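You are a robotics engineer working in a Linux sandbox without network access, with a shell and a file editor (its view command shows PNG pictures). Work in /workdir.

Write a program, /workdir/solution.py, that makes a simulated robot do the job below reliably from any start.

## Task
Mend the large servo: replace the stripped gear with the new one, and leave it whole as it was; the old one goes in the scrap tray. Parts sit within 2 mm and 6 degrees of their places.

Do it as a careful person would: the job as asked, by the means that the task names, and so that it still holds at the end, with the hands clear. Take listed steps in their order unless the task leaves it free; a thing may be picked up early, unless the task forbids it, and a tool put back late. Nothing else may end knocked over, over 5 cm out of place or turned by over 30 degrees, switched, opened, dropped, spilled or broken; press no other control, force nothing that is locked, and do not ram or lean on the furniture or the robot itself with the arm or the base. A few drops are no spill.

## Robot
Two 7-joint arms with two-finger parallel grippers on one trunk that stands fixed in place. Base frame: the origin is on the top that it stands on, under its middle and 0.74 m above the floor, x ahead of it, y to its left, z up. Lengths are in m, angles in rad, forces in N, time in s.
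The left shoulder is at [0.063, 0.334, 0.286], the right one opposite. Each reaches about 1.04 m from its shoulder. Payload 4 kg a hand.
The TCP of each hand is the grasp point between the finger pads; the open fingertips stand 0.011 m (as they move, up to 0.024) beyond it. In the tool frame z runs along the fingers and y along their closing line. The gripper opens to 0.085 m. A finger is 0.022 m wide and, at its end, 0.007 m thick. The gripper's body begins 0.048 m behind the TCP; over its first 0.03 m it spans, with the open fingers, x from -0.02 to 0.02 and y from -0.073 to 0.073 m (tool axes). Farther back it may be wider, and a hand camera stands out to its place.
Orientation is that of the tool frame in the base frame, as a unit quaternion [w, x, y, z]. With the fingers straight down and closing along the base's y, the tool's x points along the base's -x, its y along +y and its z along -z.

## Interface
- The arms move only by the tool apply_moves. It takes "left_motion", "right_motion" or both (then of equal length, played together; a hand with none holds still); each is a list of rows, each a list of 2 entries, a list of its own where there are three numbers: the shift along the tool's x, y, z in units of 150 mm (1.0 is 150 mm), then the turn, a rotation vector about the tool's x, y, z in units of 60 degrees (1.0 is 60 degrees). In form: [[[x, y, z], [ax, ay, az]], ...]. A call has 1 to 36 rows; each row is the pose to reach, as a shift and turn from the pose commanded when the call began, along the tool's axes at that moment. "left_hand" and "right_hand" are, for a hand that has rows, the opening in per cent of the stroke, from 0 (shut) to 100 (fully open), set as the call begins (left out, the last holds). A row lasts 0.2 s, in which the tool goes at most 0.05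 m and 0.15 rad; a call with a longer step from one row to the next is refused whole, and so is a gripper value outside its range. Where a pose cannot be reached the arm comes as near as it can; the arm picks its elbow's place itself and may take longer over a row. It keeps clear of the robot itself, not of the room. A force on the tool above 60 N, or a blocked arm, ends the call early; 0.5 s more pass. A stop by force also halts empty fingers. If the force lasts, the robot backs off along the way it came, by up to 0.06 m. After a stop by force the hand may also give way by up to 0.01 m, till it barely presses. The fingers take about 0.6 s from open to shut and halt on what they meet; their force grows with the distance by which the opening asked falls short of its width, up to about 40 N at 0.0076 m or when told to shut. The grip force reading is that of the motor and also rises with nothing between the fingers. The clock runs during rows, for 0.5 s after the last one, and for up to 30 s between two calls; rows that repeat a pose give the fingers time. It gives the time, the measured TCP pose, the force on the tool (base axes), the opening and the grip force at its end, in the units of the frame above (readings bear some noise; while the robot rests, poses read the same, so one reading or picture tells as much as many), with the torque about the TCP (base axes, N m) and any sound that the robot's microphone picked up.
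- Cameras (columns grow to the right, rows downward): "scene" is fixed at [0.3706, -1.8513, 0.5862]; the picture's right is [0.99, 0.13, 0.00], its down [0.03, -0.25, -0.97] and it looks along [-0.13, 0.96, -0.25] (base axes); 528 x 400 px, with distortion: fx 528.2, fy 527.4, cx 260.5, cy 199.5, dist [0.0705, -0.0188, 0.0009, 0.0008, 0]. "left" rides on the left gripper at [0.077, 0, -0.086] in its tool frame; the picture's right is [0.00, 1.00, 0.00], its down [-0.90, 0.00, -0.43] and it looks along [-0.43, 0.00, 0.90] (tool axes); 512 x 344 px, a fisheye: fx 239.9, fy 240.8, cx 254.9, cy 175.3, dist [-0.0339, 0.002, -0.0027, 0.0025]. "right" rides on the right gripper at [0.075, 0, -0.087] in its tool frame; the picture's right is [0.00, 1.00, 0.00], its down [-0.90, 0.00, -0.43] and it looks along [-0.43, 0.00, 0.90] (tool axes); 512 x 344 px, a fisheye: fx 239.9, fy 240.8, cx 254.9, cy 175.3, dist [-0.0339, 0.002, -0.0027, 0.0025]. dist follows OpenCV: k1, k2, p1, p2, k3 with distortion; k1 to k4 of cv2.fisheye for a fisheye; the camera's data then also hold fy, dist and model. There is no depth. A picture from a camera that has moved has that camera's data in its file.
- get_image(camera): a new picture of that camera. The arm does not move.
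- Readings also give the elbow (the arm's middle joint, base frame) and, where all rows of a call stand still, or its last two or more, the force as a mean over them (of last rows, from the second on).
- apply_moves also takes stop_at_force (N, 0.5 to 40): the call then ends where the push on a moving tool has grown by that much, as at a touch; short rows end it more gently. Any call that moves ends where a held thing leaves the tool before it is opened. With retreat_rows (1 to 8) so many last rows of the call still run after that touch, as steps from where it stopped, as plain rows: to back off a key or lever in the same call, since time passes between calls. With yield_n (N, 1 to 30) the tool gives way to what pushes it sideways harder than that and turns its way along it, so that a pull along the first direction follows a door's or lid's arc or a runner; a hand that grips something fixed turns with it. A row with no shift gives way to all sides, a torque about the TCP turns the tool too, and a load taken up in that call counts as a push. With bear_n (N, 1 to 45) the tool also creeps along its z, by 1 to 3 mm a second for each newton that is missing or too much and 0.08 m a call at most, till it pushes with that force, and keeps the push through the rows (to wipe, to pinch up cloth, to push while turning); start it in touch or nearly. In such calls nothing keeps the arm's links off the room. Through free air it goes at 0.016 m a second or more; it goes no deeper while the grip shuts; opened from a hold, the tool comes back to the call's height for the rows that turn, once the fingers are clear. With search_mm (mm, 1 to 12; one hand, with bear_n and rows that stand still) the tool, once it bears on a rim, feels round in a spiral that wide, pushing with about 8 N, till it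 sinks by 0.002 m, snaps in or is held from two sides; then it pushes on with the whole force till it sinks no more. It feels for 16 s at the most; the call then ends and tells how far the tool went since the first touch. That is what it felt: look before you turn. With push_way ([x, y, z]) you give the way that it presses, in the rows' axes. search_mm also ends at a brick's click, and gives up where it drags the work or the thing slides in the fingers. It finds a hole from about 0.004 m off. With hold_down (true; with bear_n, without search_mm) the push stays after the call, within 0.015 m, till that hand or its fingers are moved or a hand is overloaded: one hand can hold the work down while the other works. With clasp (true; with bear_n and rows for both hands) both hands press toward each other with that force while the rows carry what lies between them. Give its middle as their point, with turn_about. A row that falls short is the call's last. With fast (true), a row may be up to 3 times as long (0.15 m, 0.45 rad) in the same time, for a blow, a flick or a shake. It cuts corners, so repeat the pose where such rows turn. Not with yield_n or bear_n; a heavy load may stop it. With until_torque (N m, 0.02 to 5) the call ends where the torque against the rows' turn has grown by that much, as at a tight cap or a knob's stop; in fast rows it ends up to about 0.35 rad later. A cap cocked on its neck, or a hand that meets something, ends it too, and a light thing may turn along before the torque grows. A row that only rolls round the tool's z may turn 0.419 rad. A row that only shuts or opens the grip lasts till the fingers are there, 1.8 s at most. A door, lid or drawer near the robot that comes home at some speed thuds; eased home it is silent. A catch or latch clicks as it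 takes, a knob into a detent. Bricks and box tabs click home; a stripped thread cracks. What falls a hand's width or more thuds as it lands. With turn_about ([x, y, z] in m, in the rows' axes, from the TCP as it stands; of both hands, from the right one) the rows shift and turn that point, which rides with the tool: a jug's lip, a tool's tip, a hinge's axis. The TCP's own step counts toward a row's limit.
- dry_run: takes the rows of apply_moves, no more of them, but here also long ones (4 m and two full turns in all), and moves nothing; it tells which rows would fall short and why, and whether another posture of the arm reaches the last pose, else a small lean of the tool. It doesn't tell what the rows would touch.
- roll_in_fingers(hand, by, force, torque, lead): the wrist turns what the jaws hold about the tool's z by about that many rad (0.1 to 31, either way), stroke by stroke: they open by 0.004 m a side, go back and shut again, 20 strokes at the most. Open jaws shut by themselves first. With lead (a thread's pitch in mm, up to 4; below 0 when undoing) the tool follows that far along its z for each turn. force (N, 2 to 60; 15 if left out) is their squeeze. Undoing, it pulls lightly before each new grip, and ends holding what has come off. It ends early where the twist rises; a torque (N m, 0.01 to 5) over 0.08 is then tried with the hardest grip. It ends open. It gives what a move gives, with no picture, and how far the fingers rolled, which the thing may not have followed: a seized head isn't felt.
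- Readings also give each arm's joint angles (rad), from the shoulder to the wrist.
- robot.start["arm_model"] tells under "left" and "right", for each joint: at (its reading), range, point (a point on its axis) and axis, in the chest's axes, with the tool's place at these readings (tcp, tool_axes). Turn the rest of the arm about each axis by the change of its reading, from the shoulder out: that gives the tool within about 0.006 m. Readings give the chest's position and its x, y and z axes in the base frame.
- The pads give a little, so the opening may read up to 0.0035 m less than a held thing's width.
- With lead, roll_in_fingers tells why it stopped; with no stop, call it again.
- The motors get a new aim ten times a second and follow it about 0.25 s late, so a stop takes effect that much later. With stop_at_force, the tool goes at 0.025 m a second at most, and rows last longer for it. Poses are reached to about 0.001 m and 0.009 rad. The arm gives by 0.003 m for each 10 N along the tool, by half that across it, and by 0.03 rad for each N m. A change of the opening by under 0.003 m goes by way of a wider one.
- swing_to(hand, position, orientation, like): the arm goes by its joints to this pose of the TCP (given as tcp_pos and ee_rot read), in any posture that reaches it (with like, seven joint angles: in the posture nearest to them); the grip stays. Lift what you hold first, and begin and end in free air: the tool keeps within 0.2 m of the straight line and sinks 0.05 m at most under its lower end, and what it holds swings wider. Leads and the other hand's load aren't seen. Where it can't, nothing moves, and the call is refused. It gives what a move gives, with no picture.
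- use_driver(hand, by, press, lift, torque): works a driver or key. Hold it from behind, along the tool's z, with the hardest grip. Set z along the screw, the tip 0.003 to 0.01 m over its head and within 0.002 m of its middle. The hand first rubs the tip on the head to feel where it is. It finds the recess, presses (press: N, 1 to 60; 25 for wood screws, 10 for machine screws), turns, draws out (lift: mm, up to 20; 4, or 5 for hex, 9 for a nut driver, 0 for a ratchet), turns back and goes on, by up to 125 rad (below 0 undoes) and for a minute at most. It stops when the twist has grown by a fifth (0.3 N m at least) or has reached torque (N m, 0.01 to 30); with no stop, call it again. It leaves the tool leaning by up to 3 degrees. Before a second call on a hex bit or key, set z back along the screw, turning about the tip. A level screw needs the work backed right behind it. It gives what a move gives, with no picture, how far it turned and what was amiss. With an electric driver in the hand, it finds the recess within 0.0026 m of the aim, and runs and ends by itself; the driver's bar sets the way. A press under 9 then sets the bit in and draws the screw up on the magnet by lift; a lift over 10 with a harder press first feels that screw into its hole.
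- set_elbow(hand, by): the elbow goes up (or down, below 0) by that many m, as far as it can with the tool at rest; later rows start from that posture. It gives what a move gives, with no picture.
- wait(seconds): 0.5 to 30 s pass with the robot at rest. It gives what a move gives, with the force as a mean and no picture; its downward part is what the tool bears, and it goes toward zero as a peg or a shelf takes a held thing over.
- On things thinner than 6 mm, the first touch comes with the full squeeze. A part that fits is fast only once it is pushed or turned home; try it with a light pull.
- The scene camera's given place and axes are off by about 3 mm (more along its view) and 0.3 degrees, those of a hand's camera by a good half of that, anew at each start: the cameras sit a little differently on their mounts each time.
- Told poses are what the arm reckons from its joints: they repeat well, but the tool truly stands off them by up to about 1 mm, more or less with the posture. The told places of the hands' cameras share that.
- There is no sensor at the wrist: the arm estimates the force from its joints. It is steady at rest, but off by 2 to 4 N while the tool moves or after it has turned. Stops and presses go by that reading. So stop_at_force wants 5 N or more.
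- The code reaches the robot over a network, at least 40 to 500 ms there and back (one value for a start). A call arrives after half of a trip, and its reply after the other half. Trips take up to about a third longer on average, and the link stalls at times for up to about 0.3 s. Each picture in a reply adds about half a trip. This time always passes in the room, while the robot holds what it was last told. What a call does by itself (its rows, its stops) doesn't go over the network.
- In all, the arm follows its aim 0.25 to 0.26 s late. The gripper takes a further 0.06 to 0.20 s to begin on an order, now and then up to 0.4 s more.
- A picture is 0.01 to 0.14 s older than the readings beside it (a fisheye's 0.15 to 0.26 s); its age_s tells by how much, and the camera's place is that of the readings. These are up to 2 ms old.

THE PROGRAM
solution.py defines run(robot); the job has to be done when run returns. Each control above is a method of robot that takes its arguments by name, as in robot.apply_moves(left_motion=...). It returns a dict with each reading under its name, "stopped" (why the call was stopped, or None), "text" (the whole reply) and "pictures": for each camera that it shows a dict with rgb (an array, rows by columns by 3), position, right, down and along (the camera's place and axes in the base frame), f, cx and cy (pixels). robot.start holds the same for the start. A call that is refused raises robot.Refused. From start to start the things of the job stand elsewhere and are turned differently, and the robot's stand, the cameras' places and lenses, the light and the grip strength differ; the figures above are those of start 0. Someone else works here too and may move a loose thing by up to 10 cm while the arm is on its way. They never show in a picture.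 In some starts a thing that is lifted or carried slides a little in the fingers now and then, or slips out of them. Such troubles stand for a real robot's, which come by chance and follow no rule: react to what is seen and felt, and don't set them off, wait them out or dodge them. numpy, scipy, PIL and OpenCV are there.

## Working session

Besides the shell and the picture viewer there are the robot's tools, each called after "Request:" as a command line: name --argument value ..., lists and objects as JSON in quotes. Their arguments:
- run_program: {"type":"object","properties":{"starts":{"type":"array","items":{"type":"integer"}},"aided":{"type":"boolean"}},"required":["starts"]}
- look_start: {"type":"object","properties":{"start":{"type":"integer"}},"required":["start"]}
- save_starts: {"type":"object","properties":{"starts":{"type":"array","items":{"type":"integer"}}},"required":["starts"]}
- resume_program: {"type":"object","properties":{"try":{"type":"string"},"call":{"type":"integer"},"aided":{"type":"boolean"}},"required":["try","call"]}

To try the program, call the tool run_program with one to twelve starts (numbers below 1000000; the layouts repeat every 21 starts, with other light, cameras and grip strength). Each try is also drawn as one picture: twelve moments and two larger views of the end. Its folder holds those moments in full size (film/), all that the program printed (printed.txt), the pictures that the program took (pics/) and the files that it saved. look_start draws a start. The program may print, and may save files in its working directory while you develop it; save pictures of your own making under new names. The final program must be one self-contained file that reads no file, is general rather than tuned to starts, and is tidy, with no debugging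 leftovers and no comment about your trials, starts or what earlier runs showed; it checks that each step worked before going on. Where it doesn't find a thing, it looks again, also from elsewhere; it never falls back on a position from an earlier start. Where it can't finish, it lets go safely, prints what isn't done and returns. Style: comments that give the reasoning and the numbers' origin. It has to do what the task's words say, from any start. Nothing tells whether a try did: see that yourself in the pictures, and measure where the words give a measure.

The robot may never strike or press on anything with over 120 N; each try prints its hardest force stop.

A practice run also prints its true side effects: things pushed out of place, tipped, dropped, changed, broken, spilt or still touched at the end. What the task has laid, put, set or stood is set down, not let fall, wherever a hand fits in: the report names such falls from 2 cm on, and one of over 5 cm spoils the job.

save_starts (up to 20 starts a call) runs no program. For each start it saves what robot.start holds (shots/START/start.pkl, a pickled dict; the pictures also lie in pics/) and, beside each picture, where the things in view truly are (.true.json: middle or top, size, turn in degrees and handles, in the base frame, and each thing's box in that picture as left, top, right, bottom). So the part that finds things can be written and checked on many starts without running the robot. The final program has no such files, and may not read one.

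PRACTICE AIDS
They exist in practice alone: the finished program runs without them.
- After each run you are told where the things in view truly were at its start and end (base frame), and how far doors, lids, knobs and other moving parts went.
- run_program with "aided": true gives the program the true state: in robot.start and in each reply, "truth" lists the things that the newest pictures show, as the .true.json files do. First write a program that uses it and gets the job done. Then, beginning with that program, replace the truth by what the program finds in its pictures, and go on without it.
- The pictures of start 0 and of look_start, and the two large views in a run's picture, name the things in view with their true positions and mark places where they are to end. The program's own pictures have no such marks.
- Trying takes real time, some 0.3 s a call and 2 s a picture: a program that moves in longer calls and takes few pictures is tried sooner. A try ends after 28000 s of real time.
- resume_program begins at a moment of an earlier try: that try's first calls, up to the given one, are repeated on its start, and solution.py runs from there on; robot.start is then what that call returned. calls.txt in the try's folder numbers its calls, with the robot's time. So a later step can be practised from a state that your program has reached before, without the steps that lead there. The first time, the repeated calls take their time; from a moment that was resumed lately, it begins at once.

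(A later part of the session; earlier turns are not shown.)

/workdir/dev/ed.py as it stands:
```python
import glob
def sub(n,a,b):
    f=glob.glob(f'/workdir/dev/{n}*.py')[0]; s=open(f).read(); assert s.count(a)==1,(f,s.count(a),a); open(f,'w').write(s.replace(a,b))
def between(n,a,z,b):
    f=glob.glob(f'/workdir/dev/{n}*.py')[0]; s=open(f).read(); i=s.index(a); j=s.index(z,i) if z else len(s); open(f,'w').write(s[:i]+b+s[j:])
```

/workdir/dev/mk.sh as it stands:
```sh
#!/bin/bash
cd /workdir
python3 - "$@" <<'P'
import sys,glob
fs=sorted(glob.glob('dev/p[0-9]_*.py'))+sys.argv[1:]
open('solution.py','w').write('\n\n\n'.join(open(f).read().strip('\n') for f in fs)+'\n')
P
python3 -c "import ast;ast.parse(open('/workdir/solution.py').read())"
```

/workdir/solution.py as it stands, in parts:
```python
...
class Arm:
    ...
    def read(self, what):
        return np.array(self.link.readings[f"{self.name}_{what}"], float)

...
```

```bash
cd /workdir && cat dev/p6_scout.py
```

```text
# ======================================================================
# Finding things
# ======================================================================

def presence(views, colour, level):
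    """For each cell, how much of this colour the views show at this height over it; near views count most."""
    total, weights = 0.0, 2.0
    for view in views:
        points = GRID + level * UP
        pixels = view.project(points)
        weight = sample(view.seen, pixels) / ((points - view.position) ** 2).sum(2) ** 1.5
        total, weights = total + weight * sample(view.likeness(colour), pixels), weights + weight
    return total / weights


def peak(score, least):
    """The place that scores highest, or None if even that is under the least."""
    return GRID.reshape(-1, 3)[np.argmax(score)] if score.max() > least else None


def cells_within(radius, spot):
    """The cells this near to the spot."""
    return np.linalg.norm((GRID - spot)[..., :2], axis=2) < radius


def resting(thing, spot, R):
    """The thing turned like this, with its middle over the spot and its lowest point at the spot's height."""
    return Pose(spot - (R @ thing.middle) * [1, 1, 0] - (thing.corners @ R[2]).min() * UP, R)


def lowest(thing, pose):
    return pose.apply(thing.corners)[:, 2].min()


def best_fit(views, thing, guesses, leeway, doubt=lambda pose: 0.0, rivals=()):
    """Fit the most promising guesses. Gives the best of them and the rivals."""
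    guesses = sorted(guesses, key=lambda pose: doubt(pose) - agreement(views, thing, pose, roughly=True))
    poses = [fit_thing(views, thing, pose, leeway) for pose in guesses[:10]]
    return max([*rivals, *poses], key=lambda pose: agreement(views, thing, pose) - doubt(pose))


def ways_to_lie(part):
    """Turns of the part, such that a fit gets to any other from one of them."""
    if part.round:
        return [np.eye(3), turn_y(np.pi)] + [turn_z(yaw) @ turn_y(tilt)
                                             for yaw in all_round(8) for tilt in (0.5, 1.0, 1.57, 2.1, 2.6)]
    skews = [0 * UP, 0.52 * UP, -0.52 * UP, [0.78, 0, 0], [0, 0.78, 0]]
    return [turn(skew) @ R for skew in skews for R in Rotation.create_group("O").as_matrix()]


class Scout:
    """Takes the pictures, keeps the map up to date and finds the things."""

    def __init__(self, link, bench, arms):
        self.link, self.bench, self.arms = link, bench, arms
        self.views, self.bare = [], []   # the newest views, and the cells that the last three showed bare
        self.middle = np.mean([arm.stations(-65).p for arm in arms], 0) * [1, 1, 0]      # of what both arms reach

    def look(self, arm):
        picture = self.link.call("get_image", camera=arm.name)["pictures"][arm.name]
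        view = View(picture, arm.measured, arm.width, arm.mount, self.bench.bare_points(),
                    TRUNK + [arm.foot, arm.other.foot])
        self.views, self.bare = self.views[-11:] + [view], self.bare[-2:] + [self.bench.carve(view)]
        return view

    def survey(self):
        """Both hands look at the bench from high up, and find out where they can wait."""
        # No wall stands in the robot, or between its arms and where its hands are.
        self.bench.pillars = [0 * UP] + [arm.foot[0] for arm in self.arms]
        for arm in self.arms:
            self.bench.no_wall_between(arm.foot[0] + cylinder(0.28, 0, 0))
            self.bench.no_wall_between(arm.stations(0).p + cylinder(0.24, 0, 0))
            self.bench.no_wall_between(arm.pose.p + cylinder(0.22, 0, 0))
        # The arm on whose side both hands stand has to make way first.
        order = sorted(self.arms, key=lambda arm: -arm.side * (arm.pose.p[1] + arm.other.pose.p[1]))
        for arm in order:
            if not arm.take_station():
                # The swing needs more room. Walls run square to a fixed robot, so the whole rectangle is free.
                free = GRID[self.bench.indoors]
                self.bench.no_wall_between(np.array(list(itertools.product(*zip(free.min(0), free.max(0))))))
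                arm.take_station()
        for arm in order:
            self.look(arm)
        for arm in order:
            arm.choose_home()
        for arm in order:
            if arm.travel(arm.stations(-55)):
                self.look(arm.other)     # which is at home now
                self.look(arm)

    def look_at(self, arm, point, earlier=()):
        """A close view of the point, from another side than the earlier ones. None if there is none."""
        yaw, lean, away, aside = combinations(all_round(12), (0, -0.25, 0.25, 0.6), (0.085, 0.13, 0.2, 0.3),
                                              ((0, 0), (0.06, 0), (0, 0.07), (0, -0.07)))
        axes = tool_down(yaw, lean)
        tools = Pose(point - Pose(0 * UP, axes).apply(np.c_[aside, away]), axes)
        sights = unit(tools.apply(CAMERA_IN_TOOL) - point)
        rays = point + sights[:, None] * np.linspace(0.03, 0.15, 7)[:, None]
        hidden = self.bench.headroom(rays, np.full(7, 0.008)) < 0
        for a, b, radius in TRUNK + [arm.foot, arm.other.foot]:
            hidden |= distance_to_segment(rays, a, b) < radius + 0.01
        cost = 12 * away + 3 * np.abs(lean) + 12 * np.hypot(*aside.T) + 2 * hidden.any(1) + 0.5 * hidden.sum(1)
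        for view in earlier:
            parallax = np.linalg.norm(sights - unit(view.position - point), axis=1)
            cost += 2 * ramp(parallax, 0.6, 0) + 2 * ramp(np.abs(wrap(yaw - view.tool.yaw)), np.pi / 2, 0)
        opening = STROKE if arm.part is None else None
        cost[arm.room(tools, STROKE, arm.load(opening or arm.width)) < 0.005] = np.inf
        return None if arm.travel_to_best(tools, cost, opening, tools) is None else self.look(arm)

    def look_round(self, point, count):
        """So many close views of the point, by the first arm that gets there."""
        views = []
        for arm in self.arms:
            while len(views) < count and (view := self.look_at(arm, point, views)):
                views.append(view)
        return views

    def search(self, thing, near, views, score, inspect):
        """Inspect the places that score best, and look from ever farther off till one passes."""
        lookouts = GRID[::30, ::30][self.bench.indoors[::30, ::30]]
        behind = self.bench.heights()[cells_under(np.linspace(near, lookouts, 20))].max(0) > 0.2    # something tall
        lookouts = lookouts[np.argsort(np.linalg.norm(lookouts - near, axis=1) + behind)[:12]]
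        # Each with its count of views. If a first glance doesn't show it, it most likely lies behind something there.
        lookouts = [(near * [1, 1, 0], 1), (near * [1, 1, 0], 3)] + [(lookout, 1) for lookout in lookouts]
        tried, fresh = [], []
        while len(tried) < 12:
            # The pictures of parts on the leaflet lie on something tall; what has fallen, on a spot seen bare.
            likely = (ramp(around(self.bench.heights() < 0.13, 0.1), 0.3, 0.7)
                      * (1 + 0.5 * around(self.bench.carved == 0, 0.01))
                      * ramp(np.linalg.norm(GRID - near, axis=2), 1.5, 0.1))
            for spot in tried:
                likely[cells_within(0.03, spot)] *= 0.35
            # A faint spot is worth a close look only once the wide looks have shown nothing better.
            spot = peak(score(views) * likely, 0.2 + 0.015 * len(lookouts)) if views else None
            if spot is not None:
                tried.append(spot)
                thing.pose = inspect(spot)
                if thing.pose is not None:
                    return
            elif lookouts:
                lookout, count = lookouts.pop(0)
                views = fresh = fresh + self.look_round(lookout + 0.07 * UP, count)
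            else:
                break
        raise Missing(f"the {thing.name} is nowhere to be seen")

    def find_servo(self, servo, cover, wheel):
        """A red box with blue round it, and a yellow wheel that tells its ends apart."""
        members = [(cover, cover.seat), (wheel, wheel.seat)]

        def score(views):
            red = around(presence(views, "red", 0.065), 0.025)
            return 4 * red * ramp(around(presence(views, "blue", 0.005), 0.06), 0.02, 0.12)

        def inspect(spot):
            self.arms.sort(key=lambda arm: abs(np.linalg.norm(spot - arm.foot[0]) - 0.45))
            views = self.look_round(spot + 0.065 * UP, 2)
            if len(views) < 2 or (spot := peak(score(views) * cells_within(0.08, spot), 0.15)) is None:
                return None
            # The wheel hides one end of the cover, so the reddest spot lies up to 20 mm toward the other.
            guesses = [Pose(spot, turn_z(yaw)) * Pose([x, 0, 0]) for yaw in all_round(8) for x in (0, 0.015)]
            poses = [fit(views, members, guess, ON_A_LEVEL, 0.015) for guess in guesses]
            scores = [min(agreement(views, part, pose * seat) for part, seat in members) for pose in poses]
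            return poses[np.argmax(scores)] if max(scores) > 0.45 else None

        self.search(servo, self.middle, self.views, score, inspect)

    def calibrate(self, arm, servo, cover, wheel):
        """Seen from three sides, the servo shows both where it is and how the camera really sits."""
        point = servo.pose.p + 0.065 * UP
        views = [view for view in self.views
                 if view.mount is arm.mount and np.linalg.norm(view.tool.p - point) < 0.12]
        while len(views) < 3 and (view := self.look_at(arm, point, views)):
            views.append(view)
        if len(views) < 2:
            raise Trouble("the servo can't be seen from near")
        servo.pose = fit(views, [(cover, cover.seat), (wheel, wheel.seat)], servo.pose, ON_A_LEVEL, mount=arm.mount)

    def find_tray(self, tray, near, views=()):
        def score(views):
            steel = presence(views, tray.colour, 0.012)
            return around(steel, 0.035) - 1.5 * around(steel, 0.085, 0.07)

        def inspect(spot):
            views = self.unhidden(self.look_round(spot + 0.06 * UP, 2), tray, 0.012)
            if len(views) < 2 or (spot := peak(score(views) * cells_within(0.05, spot), 0.15)) is None:
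                return None
            pose = best_fit(views, tray, [Pose(spot, turn_z(yaw / 2)) for yaw in all_round(8)], ON_A_LEVEL)
            return pose if agreement(views, tray, pose) > 0.7 else None

        self.search(tray, near, views, score, inspect)

    def part_score(self, views, part, floor=0.0):
        """For each cell, how much it looks like a patch of the part's colour and size."""
        level = floor + part.middle[2] + 0.003
        like = presence(self.unhidden(views, part, level), part.colour, level)
        return around(like, 0.8 * part.half_width) - 1.5 * around(like, part.radius + 0.02, part.radius + 0.008)

    def unhidden(self, views, thing, level):
        """The views, less what the other things hide of this one at this height. On the servo it
        lies on top of them all, and the tray hides only what can't be told from its steel."""
        others = [other for other in self.bench.known(but=[thing])
                  if level < DECK and (thing.colour == "plain" or other.colour != "steel")]
        return [view.past(others, max(level, 0.007)) for view in views]      # it may lie on the base plate

    def find_part(self, part, near, views=()):
        self.search(part, near, views, lambda some: self.part_score(some, part), lambda spot: self.inspect(part, spot))

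    def inspect(self, part, spot):
        """How the part lies within 4 cm of this spot, by three close views; None if it isn't there."""
        floor = spot[2]
        views = self.look_round(spot + 0.01 * UP, 3)
        if len(views) < 2:
            return None
        spot = peak(self.part_score(views, part, floor) * cells_within(0.04, spot), 0.15)
        if spot is None:
            return None
        views = self.unhidden(views, part, floor + part.middle[2])
        rim = cells_within(part.radius + 0.015, spot) & ~cells_within(part.radius + 0.005, spot)
        alone = ramp(np.any(self.bare[-len(views):], 0)[rim].mean(), 0.6, 0.85)
        was = part.last_pose.R if part.last_pose else np.eye(3)

        def doubt(pose):
            """From above, upright and upside down look much alike; but nothing sinks into what
            bears it, and with bare bench all round it, it has nothing else to lie on."""
            height = lowest(part, pose) - floor
            change = pose.tilt if part.round else np.linalg.norm(turn_of(pose.R @ was.T))
            return 0.005 * change + 0.2 * ramp(height, -0.002, -0.008) + 0.2 * alone * ramp(height, 0.003, 0.009)

        turns, heights = ways_to_lie(part), floor + np.array([0, 0.012, 0.024] if floor else [0])
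        guesses = [resting(part, spot + height * UP, R) for R in turns for height in heights]
        pose = best_fit(views, part, guesses, ANY_WAY, doubt)
        # A fit finds the middle even where it has the turn wrong, so all turns are tried again
        # from there; the flipped ones get a round of their own, as they have much the same outline.
        for some in (turns, [R for R in turns if R[2, 2] < -0.4], turns):
            guesses = [pose * Pose(part.middle - R @ part.middle, R) for R in some]
            pose = best_fit(views, part, guesses, ANY_WAY, doubt, [pose])
        # Look-alikes score up to 0.65, but don't turn up on a spot that was bare before.
        was_bare = self.bench.carved[cells_under(pose.apply(part.middle))] == 0
        match = agreement(views, part, pose)
        if match < (0.6 if was_bare else 0.7) or not -0.015 < lowest(part, pose) - floor < 0.045:     # nor does it float
            return None
        # The wheel and the brass gear have one colour, and someone may have moved the other one here.
        for other in self.bench.known(but=[part]):
            if other.colour == part.colour == "yellow" and not other.seated:
                standing = fit_thing(views, other, resting(other, spot, other.pose.R), ON_A_LEVEL)
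                if agreement(views, other, standing) > match:
                    other.pose = standing
                    return None
        if part.round:       # its turn doesn't show, and is taken to be what it was
            pose.R = was @ turn(tip_over(was.T @ pose.axis))
        # A free fit is good to about 7 degrees and 3 mm, so within 0.2 rad and 5 mm it stands on the bench.
        if pose.tilt < 0.2 and pose.p[2] < 0.005:
            pose = fit_thing(views, part, resting(part, pose.p * [1, 1, 0], turn_z(pose.yaw)), ON_A_LEVEL)
        return pose

    def confirm(self, arm, thing):
        """Look whether the thing still lies where it is believed to, and refine that."""
        view, = self.unhidden([self.look(arm)], thing, thing.place[2])
        if view.agreement(thing, thing.pose)[1] < 0.5:
            return True          # it is hidden from here; the fingers will tell
        pose = fit_thing([view], thing, thing.pose, ON_A_LEVEL, reach=0.006)
        if agreement([view], thing, pose) > (0.68 if pose.tilt < 0.01 else 0.55):     # toppled, it shades itself
            thing.pose = pose
            return True
        thing.lose()
        return False

    def sees_gear_in(self, tray):
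        """A grey gear has the colour of the steel, but its teeth stand out from the smooth floor."""
        views = self.unhidden(self.look_round(tray.pose.p + 0.04 * UP, 2), tray, 0.012)
        if not views or agreement(views, tray, tray.pose) < 0.6:
            tray.lose()
            raise Trouble(f"the {tray.name} is no longer where it was")
        floor = tray.pose.apply(0.001 * np.dstack(np.meshgrid(np.arange(-36, 37), np.arange(-26, 27), 8)))
        for view in views:
            pixels = view.project(floor)
            shade = np.log(sample(view.bright, pixels) + 0.1)
            # Spots and corners curve both ways, a streak of light only one way.
            xx, yy, xy = (ndimage.gaussian_filter(shade, 1.5, order, mode="nearest")
                          for order in ((2, 0), (0, 2), (1, 1)))
            spots = np.sqrt(np.abs(xx * yy - xy ** 2)) * ndimage.minimum_filter(sample(view.seen, pixels), 11)
            if ndimage.gaussian_filter(spots, 4).max() > 0.0135:     # empty: up to 0.010; with a gear: from 0.018
                return True
        return False
```

```bash
cd /workdir && head -c 29000 dev/p7_job.py
```

```text
# ======================================================================
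# The job
# ======================================================================

CLEARANCE = 0.02         # the fingers come down this much wider than what they take


def pinch(spot, yaws, leans, cants=0.0):
    """Tool poses that have the end of the pads over the spot, and their lowest corner at its height.

    The pads (22 mm wide) touch 4 mm from their end, and the more they lean the nearer to their
    low corner. A cant tips the closing line itself, and one open finger comes down by it.
    """
    aside = -0.007 * np.clip(leans / 0.6, -1, 1)
    rise = (0.011 - np.abs(aside)) * np.abs(np.sin(leans)) + 0.004 * np.cos(leans) + 0.008 * np.abs(cants)
    touch = np.c_[aside, 0 * aside, np.full(len(aside), finger_reach(0.02) - 0.004)]
    axes = turn_z(yaws) @ turn(np.multiply.outer(cants, [1.0, 0.0, 0.0])) @ tool_down(0.0, leans)
    return (Pose(spot, axes) * Pose(-touch)).raised(rise)


def upright_grasps(part, any_way=False):
    """Tool poses, in the part's frame, that hold it as it goes on the servo.

    To be pressed home it is held within 20 degrees of its axis. Only to get it out of a tight
    place the hand may lean till the camera or the wrist nears the bench.
    """
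    leans = np.arange(-4, 7) * 0.175 if any_way else np.arange(-2, 3) * 0.175
    yaws, leans, cants, along = combinations(all_round((48 if any_way else 24) if part.round else 2), leans,
                                             (0, 0.22, -0.22) if any_way else (0,),
                                             (0,) if part.round else (0, 0.012, -0.012))
    return pinch(np.outer(along, [1, 0, 0]) + (part.tips - 0.001 * any_way) * UP, yaws, leans, cants)


def rough_grasps(part):
    """Grasps for a part that has toppled or is hemmed in, by their closing lines.
    Gives for each line the tool poses in the part's frame, their costs, and the width met."""
    R, corners = part.pose.R, part.pose.apply(part.corners)
    square = np.cross(R[:, 2], UP) if part.round else R[:, np.argmin(np.abs(R[2, :2]))]
    deep, top = max(part.place[2] - 0.006, lowest(part, part.pose) + 0.002, 0.002), corners[:, 2].max()
    flips, leans, heights = combinations((0, np.pi), np.linspace(-0.75, 1.2, 14), (deep, max(deep, top - 0.007)))
    for yaw, cant in itertools.product(np.arctan2(*square[1::-1]) + all_round(24)[:12], (0, 0.25, -0.25, 0.5, -0.5)):
        line = (turn_z(yaw) @ turn([cant, 0, 0]))[:, 1]
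        span = (corners - part.place) @ line
        spots = (part.place + (span.max() + span.min()) / 2 * line) * [1, 1, 0] + np.outer(heights, UP)
        grasps = part.pose.inverse() * pinch(spots, yaw + flips, leans, cant * np.cos(flips))
        # Held squarely across its axis, it is righted by a lean of the hand: by up to 100 degrees at
        # a time, so from upside down by way of its side. The cover stands safer on its long side.
        own = np.abs(line @ R)
        askew = np.arcsin(min(own[2], 1)) if part.round else np.arccos(min(own[:2].max(), 1)) + 0.2 * own[1]
        lean_needed = np.arccos(np.clip(grasps.R[:, 2] @ tool_down(0.0, 0.2)[2], -1, 1))
        # A cant, or a hold on no more than its top, is for the tightest places; least of all where that top tapers.
        taper = np.ptp(span[corners[:, 2] > top - 0.0065]) - np.ptp(span[corners[:, 2] > top - 0.002])
        makeshift = 25 * abs(cant) + (heights > deep) * (6 + 16 * ramp(taper, 0.001, 0.005))
        yield grasps, 8 + 4 * lean_needed ** 2 + 2 * leans ** 2 + 20 * min(askew, 0.7) + makeshift, np.ptp(span)


# Grasps of one width by one arm: tool poses in the part's frame, the ways that they are come at
# from, the poses that this begins at, and their efforts. sure: it is known how the part will be held.
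Offer = namedtuple("Offer", "arm grasps ways hovers efforts width opening sure")


class Job:
    def __init__(self, robot):
        self.servo, self.tray = make_servo(), make_tray()
        self.wheel, self.cover, self.output, self.stripped, self.new = self.parts = make_parts()
        for part in self.parts[:4]:
            part.seated = True
        self.bench = Bench([self.servo, self.tray, *self.parts])
        self.link = Link(robot)
        left, right = self.arms = [Arm(self.link, name, self.bench) for name in ("left", "right")]
        left.other, right.other = right, left
        self.scout = Scout(self.link, self.bench, self.arms)
        self.groping = False             # a middle gear is being felt for on the deck
        self.over_tray = False           # the stripped gear has left the fingers over the tray

    @property
    def main(self):
        """The arm that does all work on the servo; the other one only fetches and carries."""
        return self.arms[0]

    @property
    def holding(self):
        return any(arm.part is not None for arm in self.arms)

    def seat(self, part):
        return self.servo.pose * part.seat

    def seats(self, part):
        """What was taken off goes back turned as it was; the new gear may go on any way round."""
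        return self.seat(part) * Pose(0 * UP, turn_z(all_round(24 if part is self.new else 1)))

    def over_servo(self, pose):
        return apart(pose, self.servo.pose) < 0.06 and pose.p[2] > 0.04

    # ---- choosing grasps

    def effort_at_seat(self, arm, part, tools, opening=None):
        # Held off its middle, a part is more easily twisted out of true.
        effort = arm.effort(tools, opening or part.grip + CLEARANCE, tips_fit=True) + 50 * apart(tools, self.seat(part))
        if part in (self.stripped, self.new):
            # The middle gear has the motor's pinion on one side and a pin on the other:
            # the fingers fit in only across the servo, within 15 degrees.
            effort[np.abs(tools.R[:, :, 1] @ self.servo.pose.R[:, 0]) > 0.27] = np.inf
        return effort

    def offer(self, arm, part, grasps, costs, width, clearance=CLEARANCE, sure=True):
        """From its seat a part is drawn straight up; elsewhere the hand comes and goes along its fingers."""
        tools, opening = part.pose * grasps, min(width + clearance, STROKE)
        ways = np.where(part.seated, UP, -tools.axis)
        if part.seated:
            efforts = self.effort_at_seat(arm, part, tools, opening)
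        else:
            efforts = arm.effort(tools, opening, ways) + 50 * apart(tools, part.pose)
        return Offer(arm, grasps, ways, tools.shifted(LIFT * ways), efforts + costs, width, opening, sure)

    def offers_to_move(self, arm, part):
        """All ways to get hold of the part."""
        grasps = upright_grasps(part, any_way=not part.seated)
        # With a lean or a cant, less of the pads lies on the part.
        costs = 6 * (np.pi - grasps.tilt) + 14 * np.abs(grasps.R[:, 2, 1])
        if self.groping:                 # just over the deck, and wide enough for a gear at its edge
            return [self.offer(arm, part, grasps.raised(0.002 - part.tips), costs, 0.036, sure=False)]
        if part.seated:
            return [self.offer(arm, part, grasps, costs, part.grip)]
        kinds = [(*kind, False) for kind in rough_grasps(part)]
        if part.pose.tilt < 0.9:
            kinds.append((grasps, costs, part.grip, True))
        # Where room is short, the fingers make do with 4 mm a side.
        return [self.offer(arm, part, grasps, costs + extra, width, clearance, sure)
                for grasps, costs, width, sure in kinds for clearance, extra in ((CLEARANCE, 0), (0.008, 3))]

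    def grasps_to_mount(self, part):
        """Upright grasps, and what it costs the main arm to seat the part with each."""
        grasps = upright_grasps(part)
        self.bench.ignored = [other for other in self.parts if other.seated] + [part]     # those above will be off
        at_seat = np.min([self.effort_at_seat(self.main, part, seat * grasps) for seat in self.seats(part)], 0)
        self.bench.ignored = [part]
        if part is self.cover:
            # It is pushed over the shaft with 10 N; on a lever of over 20 mm that can tip it between the pads.
            at_seat += 2 * ramp(OUTPUT_X - grasps.p[:, 0], 0.02, 0.025)
        return grasps, 2 * at_seat

    def offer_to_mount(self, part):
        return self.offer(self.main, part, *self.grasps_to_mount(part), part.grip)

    # ---- taking

    def locate(self, part):
        """Find the part again if it was lost."""
        self.bench.ignored = [part]
        if part.pose is not None:
            return
        seat = self.seat(part)
        over_servo = self.over_servo(part.last_pose)
        # A plain gear can't be told from the dark grey deck by its colour, so it is felt for there, once.
        self.groping = over_servo and part.colour == "plain" and not self.groping
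        if self.groping:
            part.pose, part.seated = seat, True
        elif over_servo and part.colour != "plain":
            part.pose = self.scout.inspect(part, seat.p - 0.003 * UP)
            part.seated = part.pose is not None and part.pose.tilt < 0.2 and apart(part.pose, seat) < 0.004
        if part.pose is None:
            self.scout.find_part(part, part.last_pose.p)

    def pick(self, part, offer):
        """Take the part by one of these grasps. False if there is no clear way to any."""
        arm, on_servo = offer.arm, self.over_servo(part.pose)
        part.misses += 1
        index = arm.travel_to_best(offer.hovers, offer.efforts, offer.opening, part.pose * offer.grasps)
        if index is None:
            return False
        if part.seated:
            self.scout.look(arm)         # for a fresh sight of the free places
        elif not self.scout.confirm(arm, part):
            raise Trouble(f"the {part.name} is no longer where it was")
        tool = part.pose * offer.grasps[index]
        arm.slide(tool.shifted(0.03 * offer.ways[index]))
        arm.feel(0.03, force=10, step=0.005, way=offer.ways[index])
        amiss, leeway = None, 0.003 if offer.sure else 0.006
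        if np.linalg.norm(arm.measured.p - tool.p) > leeway:
            amiss = f"the fingers met something on their way to the {part.name}"
        else:
            arm.set_fingers(0)
            # The pads give, so the opening may read up to 3.5 mm less.
            if not max(offer.sure * (offer.width - 0.004), 0.005) < arm.width < offer.width + leeway:
                amiss = f"the fingers shut to {1000 * arm.width:.1f} mm, which isn't the {part.name}"
        arm.held = arm.measured.inverse() * part.pose
        arm.held = arm.held.shifted([0, -arm.held.apply(part.middle)[1], 0])     # the fingers centre it
        part.lose()
        if amiss:
            arm.set_fingers(offer.opening)
            raise Trouble(amiss)
        arm.part, arm.sure, part.misses, self.groping = part, offer.sure, 0, False
        if on_servo:                     # it may hang on the shaft or a pin
            arm.hover = arm.pose.raised(LIFT)
        arm.back_off()
        return True

    def take(self, part, arms):
        """Have the part in hand, if it can well be done by the first of these arms. Gives the arm."""
        for arm in arms:
            if arm.part is part:
                return arm
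        self.locate(part)
        offers = [offer for arm in arms for offer in self.offers_to_move(arm, part)]
        costs = [(offer.efforts + offer.arm.dislike(offer.hovers)).min() + 8 * arms.index(offer.arm)
                 for offer in offers]
        for index in np.argsort(costs)[:6]:
            if self.pick(part, offers[index]):
                return offers[index].arm
        part.lose()                      # new views may show more room round it
        raise Trouble(f"neither hand can get at the {part.name}")

    # ---- putting

    def parking_spots(self, part, arms):
        """Places with room for the part and the fingers that were just seen bare and that these arms reach."""
        free = self.bench.headroom(GRID[:, :, None] + 0.008 * UP, np.zeros(1))[..., 0] > 0
        clear = CELL * ndimage.distance_transform_edt(free & np.any(self.scout.bare, 0))[::4, ::4]
        spots, clear = GRID[::4, ::4][clear > part.radius + 0.012], clear[clear > part.radius + 0.012]
        cost = 10 * np.linalg.norm(spots - self.servo.pose.p, axis=1) + 2 * ramp(clear - part.radius, 0.035, 0.012)
        # What ends up over the bench's edge, or against the trunk or an arm's foot, is hard to get back.
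        cost += 10 * around(self.bench.heights() > 0, 0.12)[cells_under(spots)]
        for pillar in self.bench.pillars:
            cost += 3 * ramp(np.linalg.norm(spots - pillar, axis=1), 0.2, 0.1)
        for arm in arms if len(spots) else ():
            reach = [np.isfinite(arm.effort(Pose(spots + 0.03 * UP, tool_down(yaw)), STROKE)) for yaw in all_round(4)]
            cost += np.where(np.any(reach, 0), 10 * ramp(np.sum(reach, 0), 3, 0), np.inf)
        best = np.argsort(cost)[:20]
        return spots[best], cost[best]

    def landings(self, arm, spots, costs):
        """Tool poses that set the held part down on one of the spots, as upright as can be, and their efforts."""
        part, held = arm.part, arm.held
        upright = np.arctan2(held.axis[0], -held.axis[2]) if abs(held.axis[1]) < 0.6 else 0.0
        leans = np.r_[np.linspace(np.clip(upright, -0.75, 1.3), 0, 6), -0.2, 0.2, -0.4, 0.4, 0.7]
        spot, yaw, lean = combinations(range(len(spots)), arm.pose.yaw + all_round(12), np.unique(leans.round(2)))
        axes = Pose(0 * UP, tool_down(yaw, lean))
        tips = fingertips(arm.width)
        bottom = np.minimum(axes[:, None].apply(held.apply(part.corners))[..., 2].min(1),
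                            axes[:, None].apply(tips[:, :3])[..., 2].min(1) - 0.005)
        tools = axes.shifted(spots[spot] - axes.apply(held.apply(part.middle)) * [1, 1, 0]).raised(-bottom)
        efforts = arm.effort(tools, min(arm.width + CLEARANCE, STROKE), tips_fit=True)
        if not part.round:               # it has to be left turned so that it can be taken on to its seat
            (grasps, at_seat), landed = self.grasps_to_mount(part), tools * held
            standing = Pose(spots[spot], turn_z(landed.yaw))
            onward = [self.main.effort(standing * grasps[k], part.grip + CLEARANCE) + at_seat[k]
                      for k in np.argsort(at_seat)[:3]]
            efforts += 8 * (np.isinf(onward).all(0) | (landed.tilt > 0.7))
        return tools, efforts + costs[spot] + 15 * np.abs(lean - upright)

    def lay_down(self, arm, spots, costs, into=None):
        """Set the held part down by touch. False if none of the spots can be reached."""
        if not len(spots):
            return False
        tools, efforts = self.landings(arm, spots, costs)
        index = arm.travel_to_best(tools.raised(LIFT), efforts, onward=tools)
        if index is None:
            return False
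        if into is not None and not self.scout.confirm(arm, into):
            raise Trouble(f"the {into.name} is no longer where it was")
        if not arm.feel(LIFT - 0.012, force=10, step=0.005):
            arm.feel(0.02)
        # An early touch may be another thing there; if it comes again, the part hangs lower than was thought.
        if arm.measured.p[2] > tools[index].p[2] + 0.014 and arm.sure:
            arm.sure = False
            raise Trouble(f"the {arm.part.name} met something above its place")
        part, pose = arm.part, arm.measured * arm.held
        part.pose = resting(part, pose.apply(part.middle) * [1, 1, 0], turn_z(pose.yaw))
        if into is not None or not arm.sure or max(pose.tilt, part.last_pose.tilt) > 0.25:
            part.lose()                  # only a look will tell how it has come to rest
        self.let_go(arm)
        return True

    def let_go(self, arm):
        arm.part = None
        arm.set_fingers(arm.width + CLEARANCE / 2)
        arm.back_off()
        self.bench.ignored = []

    def park(self, arm, taker):
        if not self.lay_down(arm, *self.parking_spots(arm.part, {arm, taker})):
            elsewhere = self.servo.pose.p if taker is arm else self.scout.middle
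            self.scout.look_at(arm, elsewhere + 0.12 * UP, self.scout.views[-2:])
            raise Trouble(f"there is no free place for the {arm.part.name}")

    def insert(self, arm, part, goal):
        """Lower the held part onto its pin or shaft till it is home."""
        def height():
            return arm.measured.p[2] - goal.p[2]

        def home(within):
            return self.link.snaps > snaps if part.snaps else height() < within

        snaps = self.link.snaps
        arm.feel(LIFT - part.engages - 0.005, force=10, step=0.005)
        for _ in range(4):
            # The arm stops up to 1 mm off its aim, and reads that well.
            arm.slide(arm.pose.shifted((goal.p - arm.measured.p) * [1, 1, 0]))
            arm.feel(height() + 0.007)
            if home(0.0015):
                return
            arm.search()
            # Anywhere but on its pin a gear stands 12 mm or more too high. Less than that
            # under the search's push means that it has slid down in the fingers.
            if home(0.007):
                return
            # The cover catches three times (on the shaft's tip, its shoulder and the deck's edge),
            # and feeling round drags it aside, so each time it starts from the middle again.
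            arm.slide(goal.raised(height() + 0.003), 0.002)
        raise Trouble(f"the {part.name} doesn't go home")

    def press(self, part, spot):
        """Push on this spot of a seated part with shut fingers. 6 N snaps it home, if it isn't yet."""
        # The closing line lies across the servo, so that the fingers' backs keep off the wheel.
        yaws, leans = combinations(np.add.outer(all_round(2), (0, 0.26, -0.26, 0.52, -0.52)).ravel(),
                                   np.arange(-2, 3) * 0.175)
        tools = part.pose * pinch(np.array(spot), yaws, leans)
        for arm in self.arms:
            if arm.travel_to_best(tools.raised(LIFT), arm.effort(tools, 0.0, tips_fit=True), 0.0) is not None:
                if not arm.feel(LIFT - 0.008, force=10, step=0.005):
                    arm.feel(0.016, force=10)
                arm.back_off()
                return

    # ---- the steps; each gives True once it is done, and is called again till then

    def find_servo(self):
        if self.servo.pose is None:
            self.scout.survey()
            self.scout.find_servo(self.servo, self.cover, self.wheel)
        efforts = [sum(self.effort_at_seat(arm, part, self.seat(part) * upright_grasps(part)).min()
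                       for part in self.parts[:4]) for arm in self.arms]
        if not np.isfinite(min(efforts)):
            self.servo.lose()
            raise Trouble("neither arm can work on the servo")
        # Changing the arm costs new pictures, so the other one has to be clearly better.
        if efforts[1] + 2 < efforts[0]:
            self.arms.reverse()
        for part in self.parts[:4]:
            part.pose = self.seat(part)
        return True

    def measure_servo(self):
        self.scout.calibrate(self.main, self.servo, self.cover, self.wheel)
        for part in self.parts[:4]:
            part.pose = self.seat(part)
        return True

    def find_loose_things(self):
        views = self.scout.views
        if self.tray.pose is None:
            self.scout.find_tray(self.tray, self.servo.pose.p, views)
        self.scout.find_part(self.new, self.servo.pose.p, views)
        return True

    def lay_ready(self, part):
        """Have the part stand on the bench, where the main arm can take it to its seat."""
        if not self.holding:
            self.locate(part)
            standing = part.pose.tilt < 0.01 and abs(part.pose.p[2]) < 0.001
            # Where it has been missed twice, it is first moved to a better place by any grasp that will do.
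            if standing and part.misses < 2 and np.isfinite(self.offer_to_mount(part).efforts).any():
                return True
        self.park(self.take(part, self.arms), self.main)
        return False

    def scrap(self, part):
        if self.tray.pose is None:
            self.scout.find_tray(self.tray, self.tray.last_pose.p)
        if part.pose is None and not self.holding:
            self.over_tray |= apart(part.last_pose, self.tray.pose) < 0.08
            if self.over_tray and self.scout.sees_gear_in(self.tray):
                return True
        # Its floor measures 92 by 72 mm; the open fingers need 25 mm on either side.
        offsets = np.array(list(itertools.product((0, -0.02, 0.02), (0, -0.01, 0.01), [TRAY_FLOOR])))
        grasps = self.tray.pose.raised(TRAY_FLOOR) * upright_grasps(part)
        arms = sorted(self.arms, key=lambda arm: np.isinf(arm.effort(grasps, 0.03, tips_fit=True)).all())
        arm = self.take(part, arms)
        if not self.lay_down(arm, self.tray.pose.apply(offsets), 100 * np.hypot(*offsets[:, :2].T), self.tray):
            self.park(arm, arm.other)
        return False

    def mount(self, part):
        # After a failed attempt the part is still in hand. It is then set down and taken anew,
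        # which also puts it straight if it had slid in the fingers.
        if not (self.lay_ready(part) and self.pick(part, self.offer_to_mount(part))):
            return False
        arm = self.main
        tools = self.seats(part) * arm.held.inverse()
        index = arm.travel_to_best(tools.raised(LIFT), self.effort_at_seat(arm, part, tools, arm.width + CLEARANCE / 2))
        if index is None:
            raise Trouble("there is no clear way to the servo")
        self.insert(arm, part, tools[index])
        part.pose, part.seated = self.seat(part), True
        self.let_go(arm)
        return True

    def make_fast(self):
        """The push on the wheel can spring the cover. All is fast once each pop has had its snap."""
        for part, spot in ((self.cover, (-0.02, 0, 0.0235)), (self.wheel, (0, 0, 0.0155))):
            self.press(part, spot)
            if self.link.snaps >= self.link.pops:
                return True
        raise Trouble("the cover or the wheel was heard to come loose")

    def look_over(self):
        """The servo has to look as it did before it was opened."""
        views = self.scout.look_round(self.cover.place, 1)
        for part in (self.cover, self.wheel):
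            if not views or agreement(views, part, self.seat(part)) < 0.45:
                raise Trouble(f"the {part.name} isn't seen in its place")
        return True

    def clear_away(self):
        """Set down whatever is still held, and take the hands away."""
        for arm in self.arms:
            if arm.part is not None and not self.lay_down(arm, *self.parking_spots(arm.part, [arm])):
                arm.hover = arm.pose     # with no free place in reach, it goes down by touch where it is
                arm.feel(arm.pose.p[2])
                self.let_go(arm)
        for arm in self.arms:
            arm.go_home()
        return True

    def persist(self, step, *parts):
        last = "it doesn't come to lie as it should"
        for arm in self.arms:
            arm.choice, arm.shunned = None, []
        for _ in range(20):
            try:
                for arm in self.arms:
                    if arm.part is None and arm.width < 0.005:     # shut, maybe on a pin
                        arm.set_fingers(CLEARANCE)
                    arm.back_off()
                if step(*parts):
                    return
            except Missing:
                raise
            except Trouble as trouble:
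                print(f"Trying again: {trouble}.")
                last = trouble
                for arm in self.arms:
                    arm.shun_last_choice()
        raise Trouble(last)

    def mend(self):
        """Gives a line for each thing that isn't done."""
        # Everything is found before the servo is opened. The rest follows the leaflet.
        steps = [("finding the servo", self.find_servo),
                 ("measuring the servo's place", self.measure_servo),
                 ("finding the tray and the new gear", self.find_loose_things)]
        steps += [(f"taking off the {part.name}", self.lay_ready, part) for part in self.parts[:3]]
        scrapping = ("putting the stripped gear in the tray", self.scrap, self.stripped)
        steps += [scrapping]
        steps += [(f"fitting the {part.name}", self.mount, part) for part in (self.new, *self.parts[2::-1])]
        # At the end the tray is looked into once more, and the old gear fetched if it isn't there.
        steps += [("pressing all home", self.make_fast), ("looking the servo over", self.look_over), scrapping]
        undone = []
        while steps and not undone:
            what, step, *parts = steps.pop(0)
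            try:
                self.persist(step, *parts)
            except Trouble as trouble:
                # An old gear that is off its pin but lost is no reason to leave the servo open.
                if not (steps and step == self.scrap and isinstance(trouble, Missing)):
                    undone.append(f"{what} ({trouble})")
        undone += [what for what, *_ in steps]
        try:
            self.persist(self.clear_away)
        except Trouble as trouble:
            undone.append(f"taking the hands away ({trouble})")
        return undone


def run(robot):
    undone = Job(robot).mend()
    for line in undone:
        print(f"Not done: {line}.")
    if not undone:
        print("The servo is mended, and the stripped gear lies in the scrap tray.")
```

```bash
cd /workdir && tail -c +29001 dev/p7_job.py
```

```text
(no output)
```

```bash
cd /workdir && python3 - <<'E'
exec(open('dev/ed.py').read())
sub('p6',"""        # Look-alikes score up to 0.65, but don't turn up on a spot that was bare before.
""","""        # Look-alikes score up to 0.65, but don't turn up on a spot that was bare before. Nor does a part float.
""")
sub('p6',"""< 0.045:     # nor does it float""","""< 0.045:""")
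E
bash dev/mk.sh && awk 'length>120' solution.py; time python3 dev/fake.py $(seq 0 20) 2>&1 | tail -30
```

```text
0(0) OK 335s cpu 22 pics 39 carries 9 Done 
1(1) OK 273s cpu 9 pics 32 carries 8 Done 
2(2) OK 280s cpu 11 pics 34 carries 8 Done 
3(3) OK 291s cpu 15 pics 34 carries 9 Done 
4(4) OK 272s cpu 10 pics 32 carries 8 Done 
5(5) OK 308s cpu 11 pics 32 carries 8 Done 
6(6) OK 294s cpu 11 pics 34 carries 8 Done 
7(7) OK 309s cpu 16 pics 32 carries 8 Done 
8(8) OK 268s cpu 11 pics 32 carries 8 Done 
9(9) OK 262s cpu 12 pics 32 carries 8 Done 
10(10) OK 261s cpu 11 pics 33 carries 8 Done 
11(11) OK 307s cpu 17 pics 37 carries 9 Done 
12(12) OK 311s cpu 18 pics 39 carries 9 Done 
13(13) OK 263s cpu 11 pics 33 carries 8 Done 
14(14) OK 274s cpu 9 pics 32 carries 8 Done 
15(15) OK 306s cpu 10 pics 34 carries 8 Done 
16(16) OK 293s cpu 10 pics 32 carries 8 Done 
17(17) OK 274s cpu 15 pics 33 carries 9 Done 
18(18) OK 282s cpu 16 pics 33 carries 9 Done 
19(19) OK 269s cpu 12 pics 32 carries 8 Done 
20(20) OK 280s cpu 10 pics 33 carries 8 Done 
real	2m16.137s
user	4m23.247s
sys	0m4.473s
```

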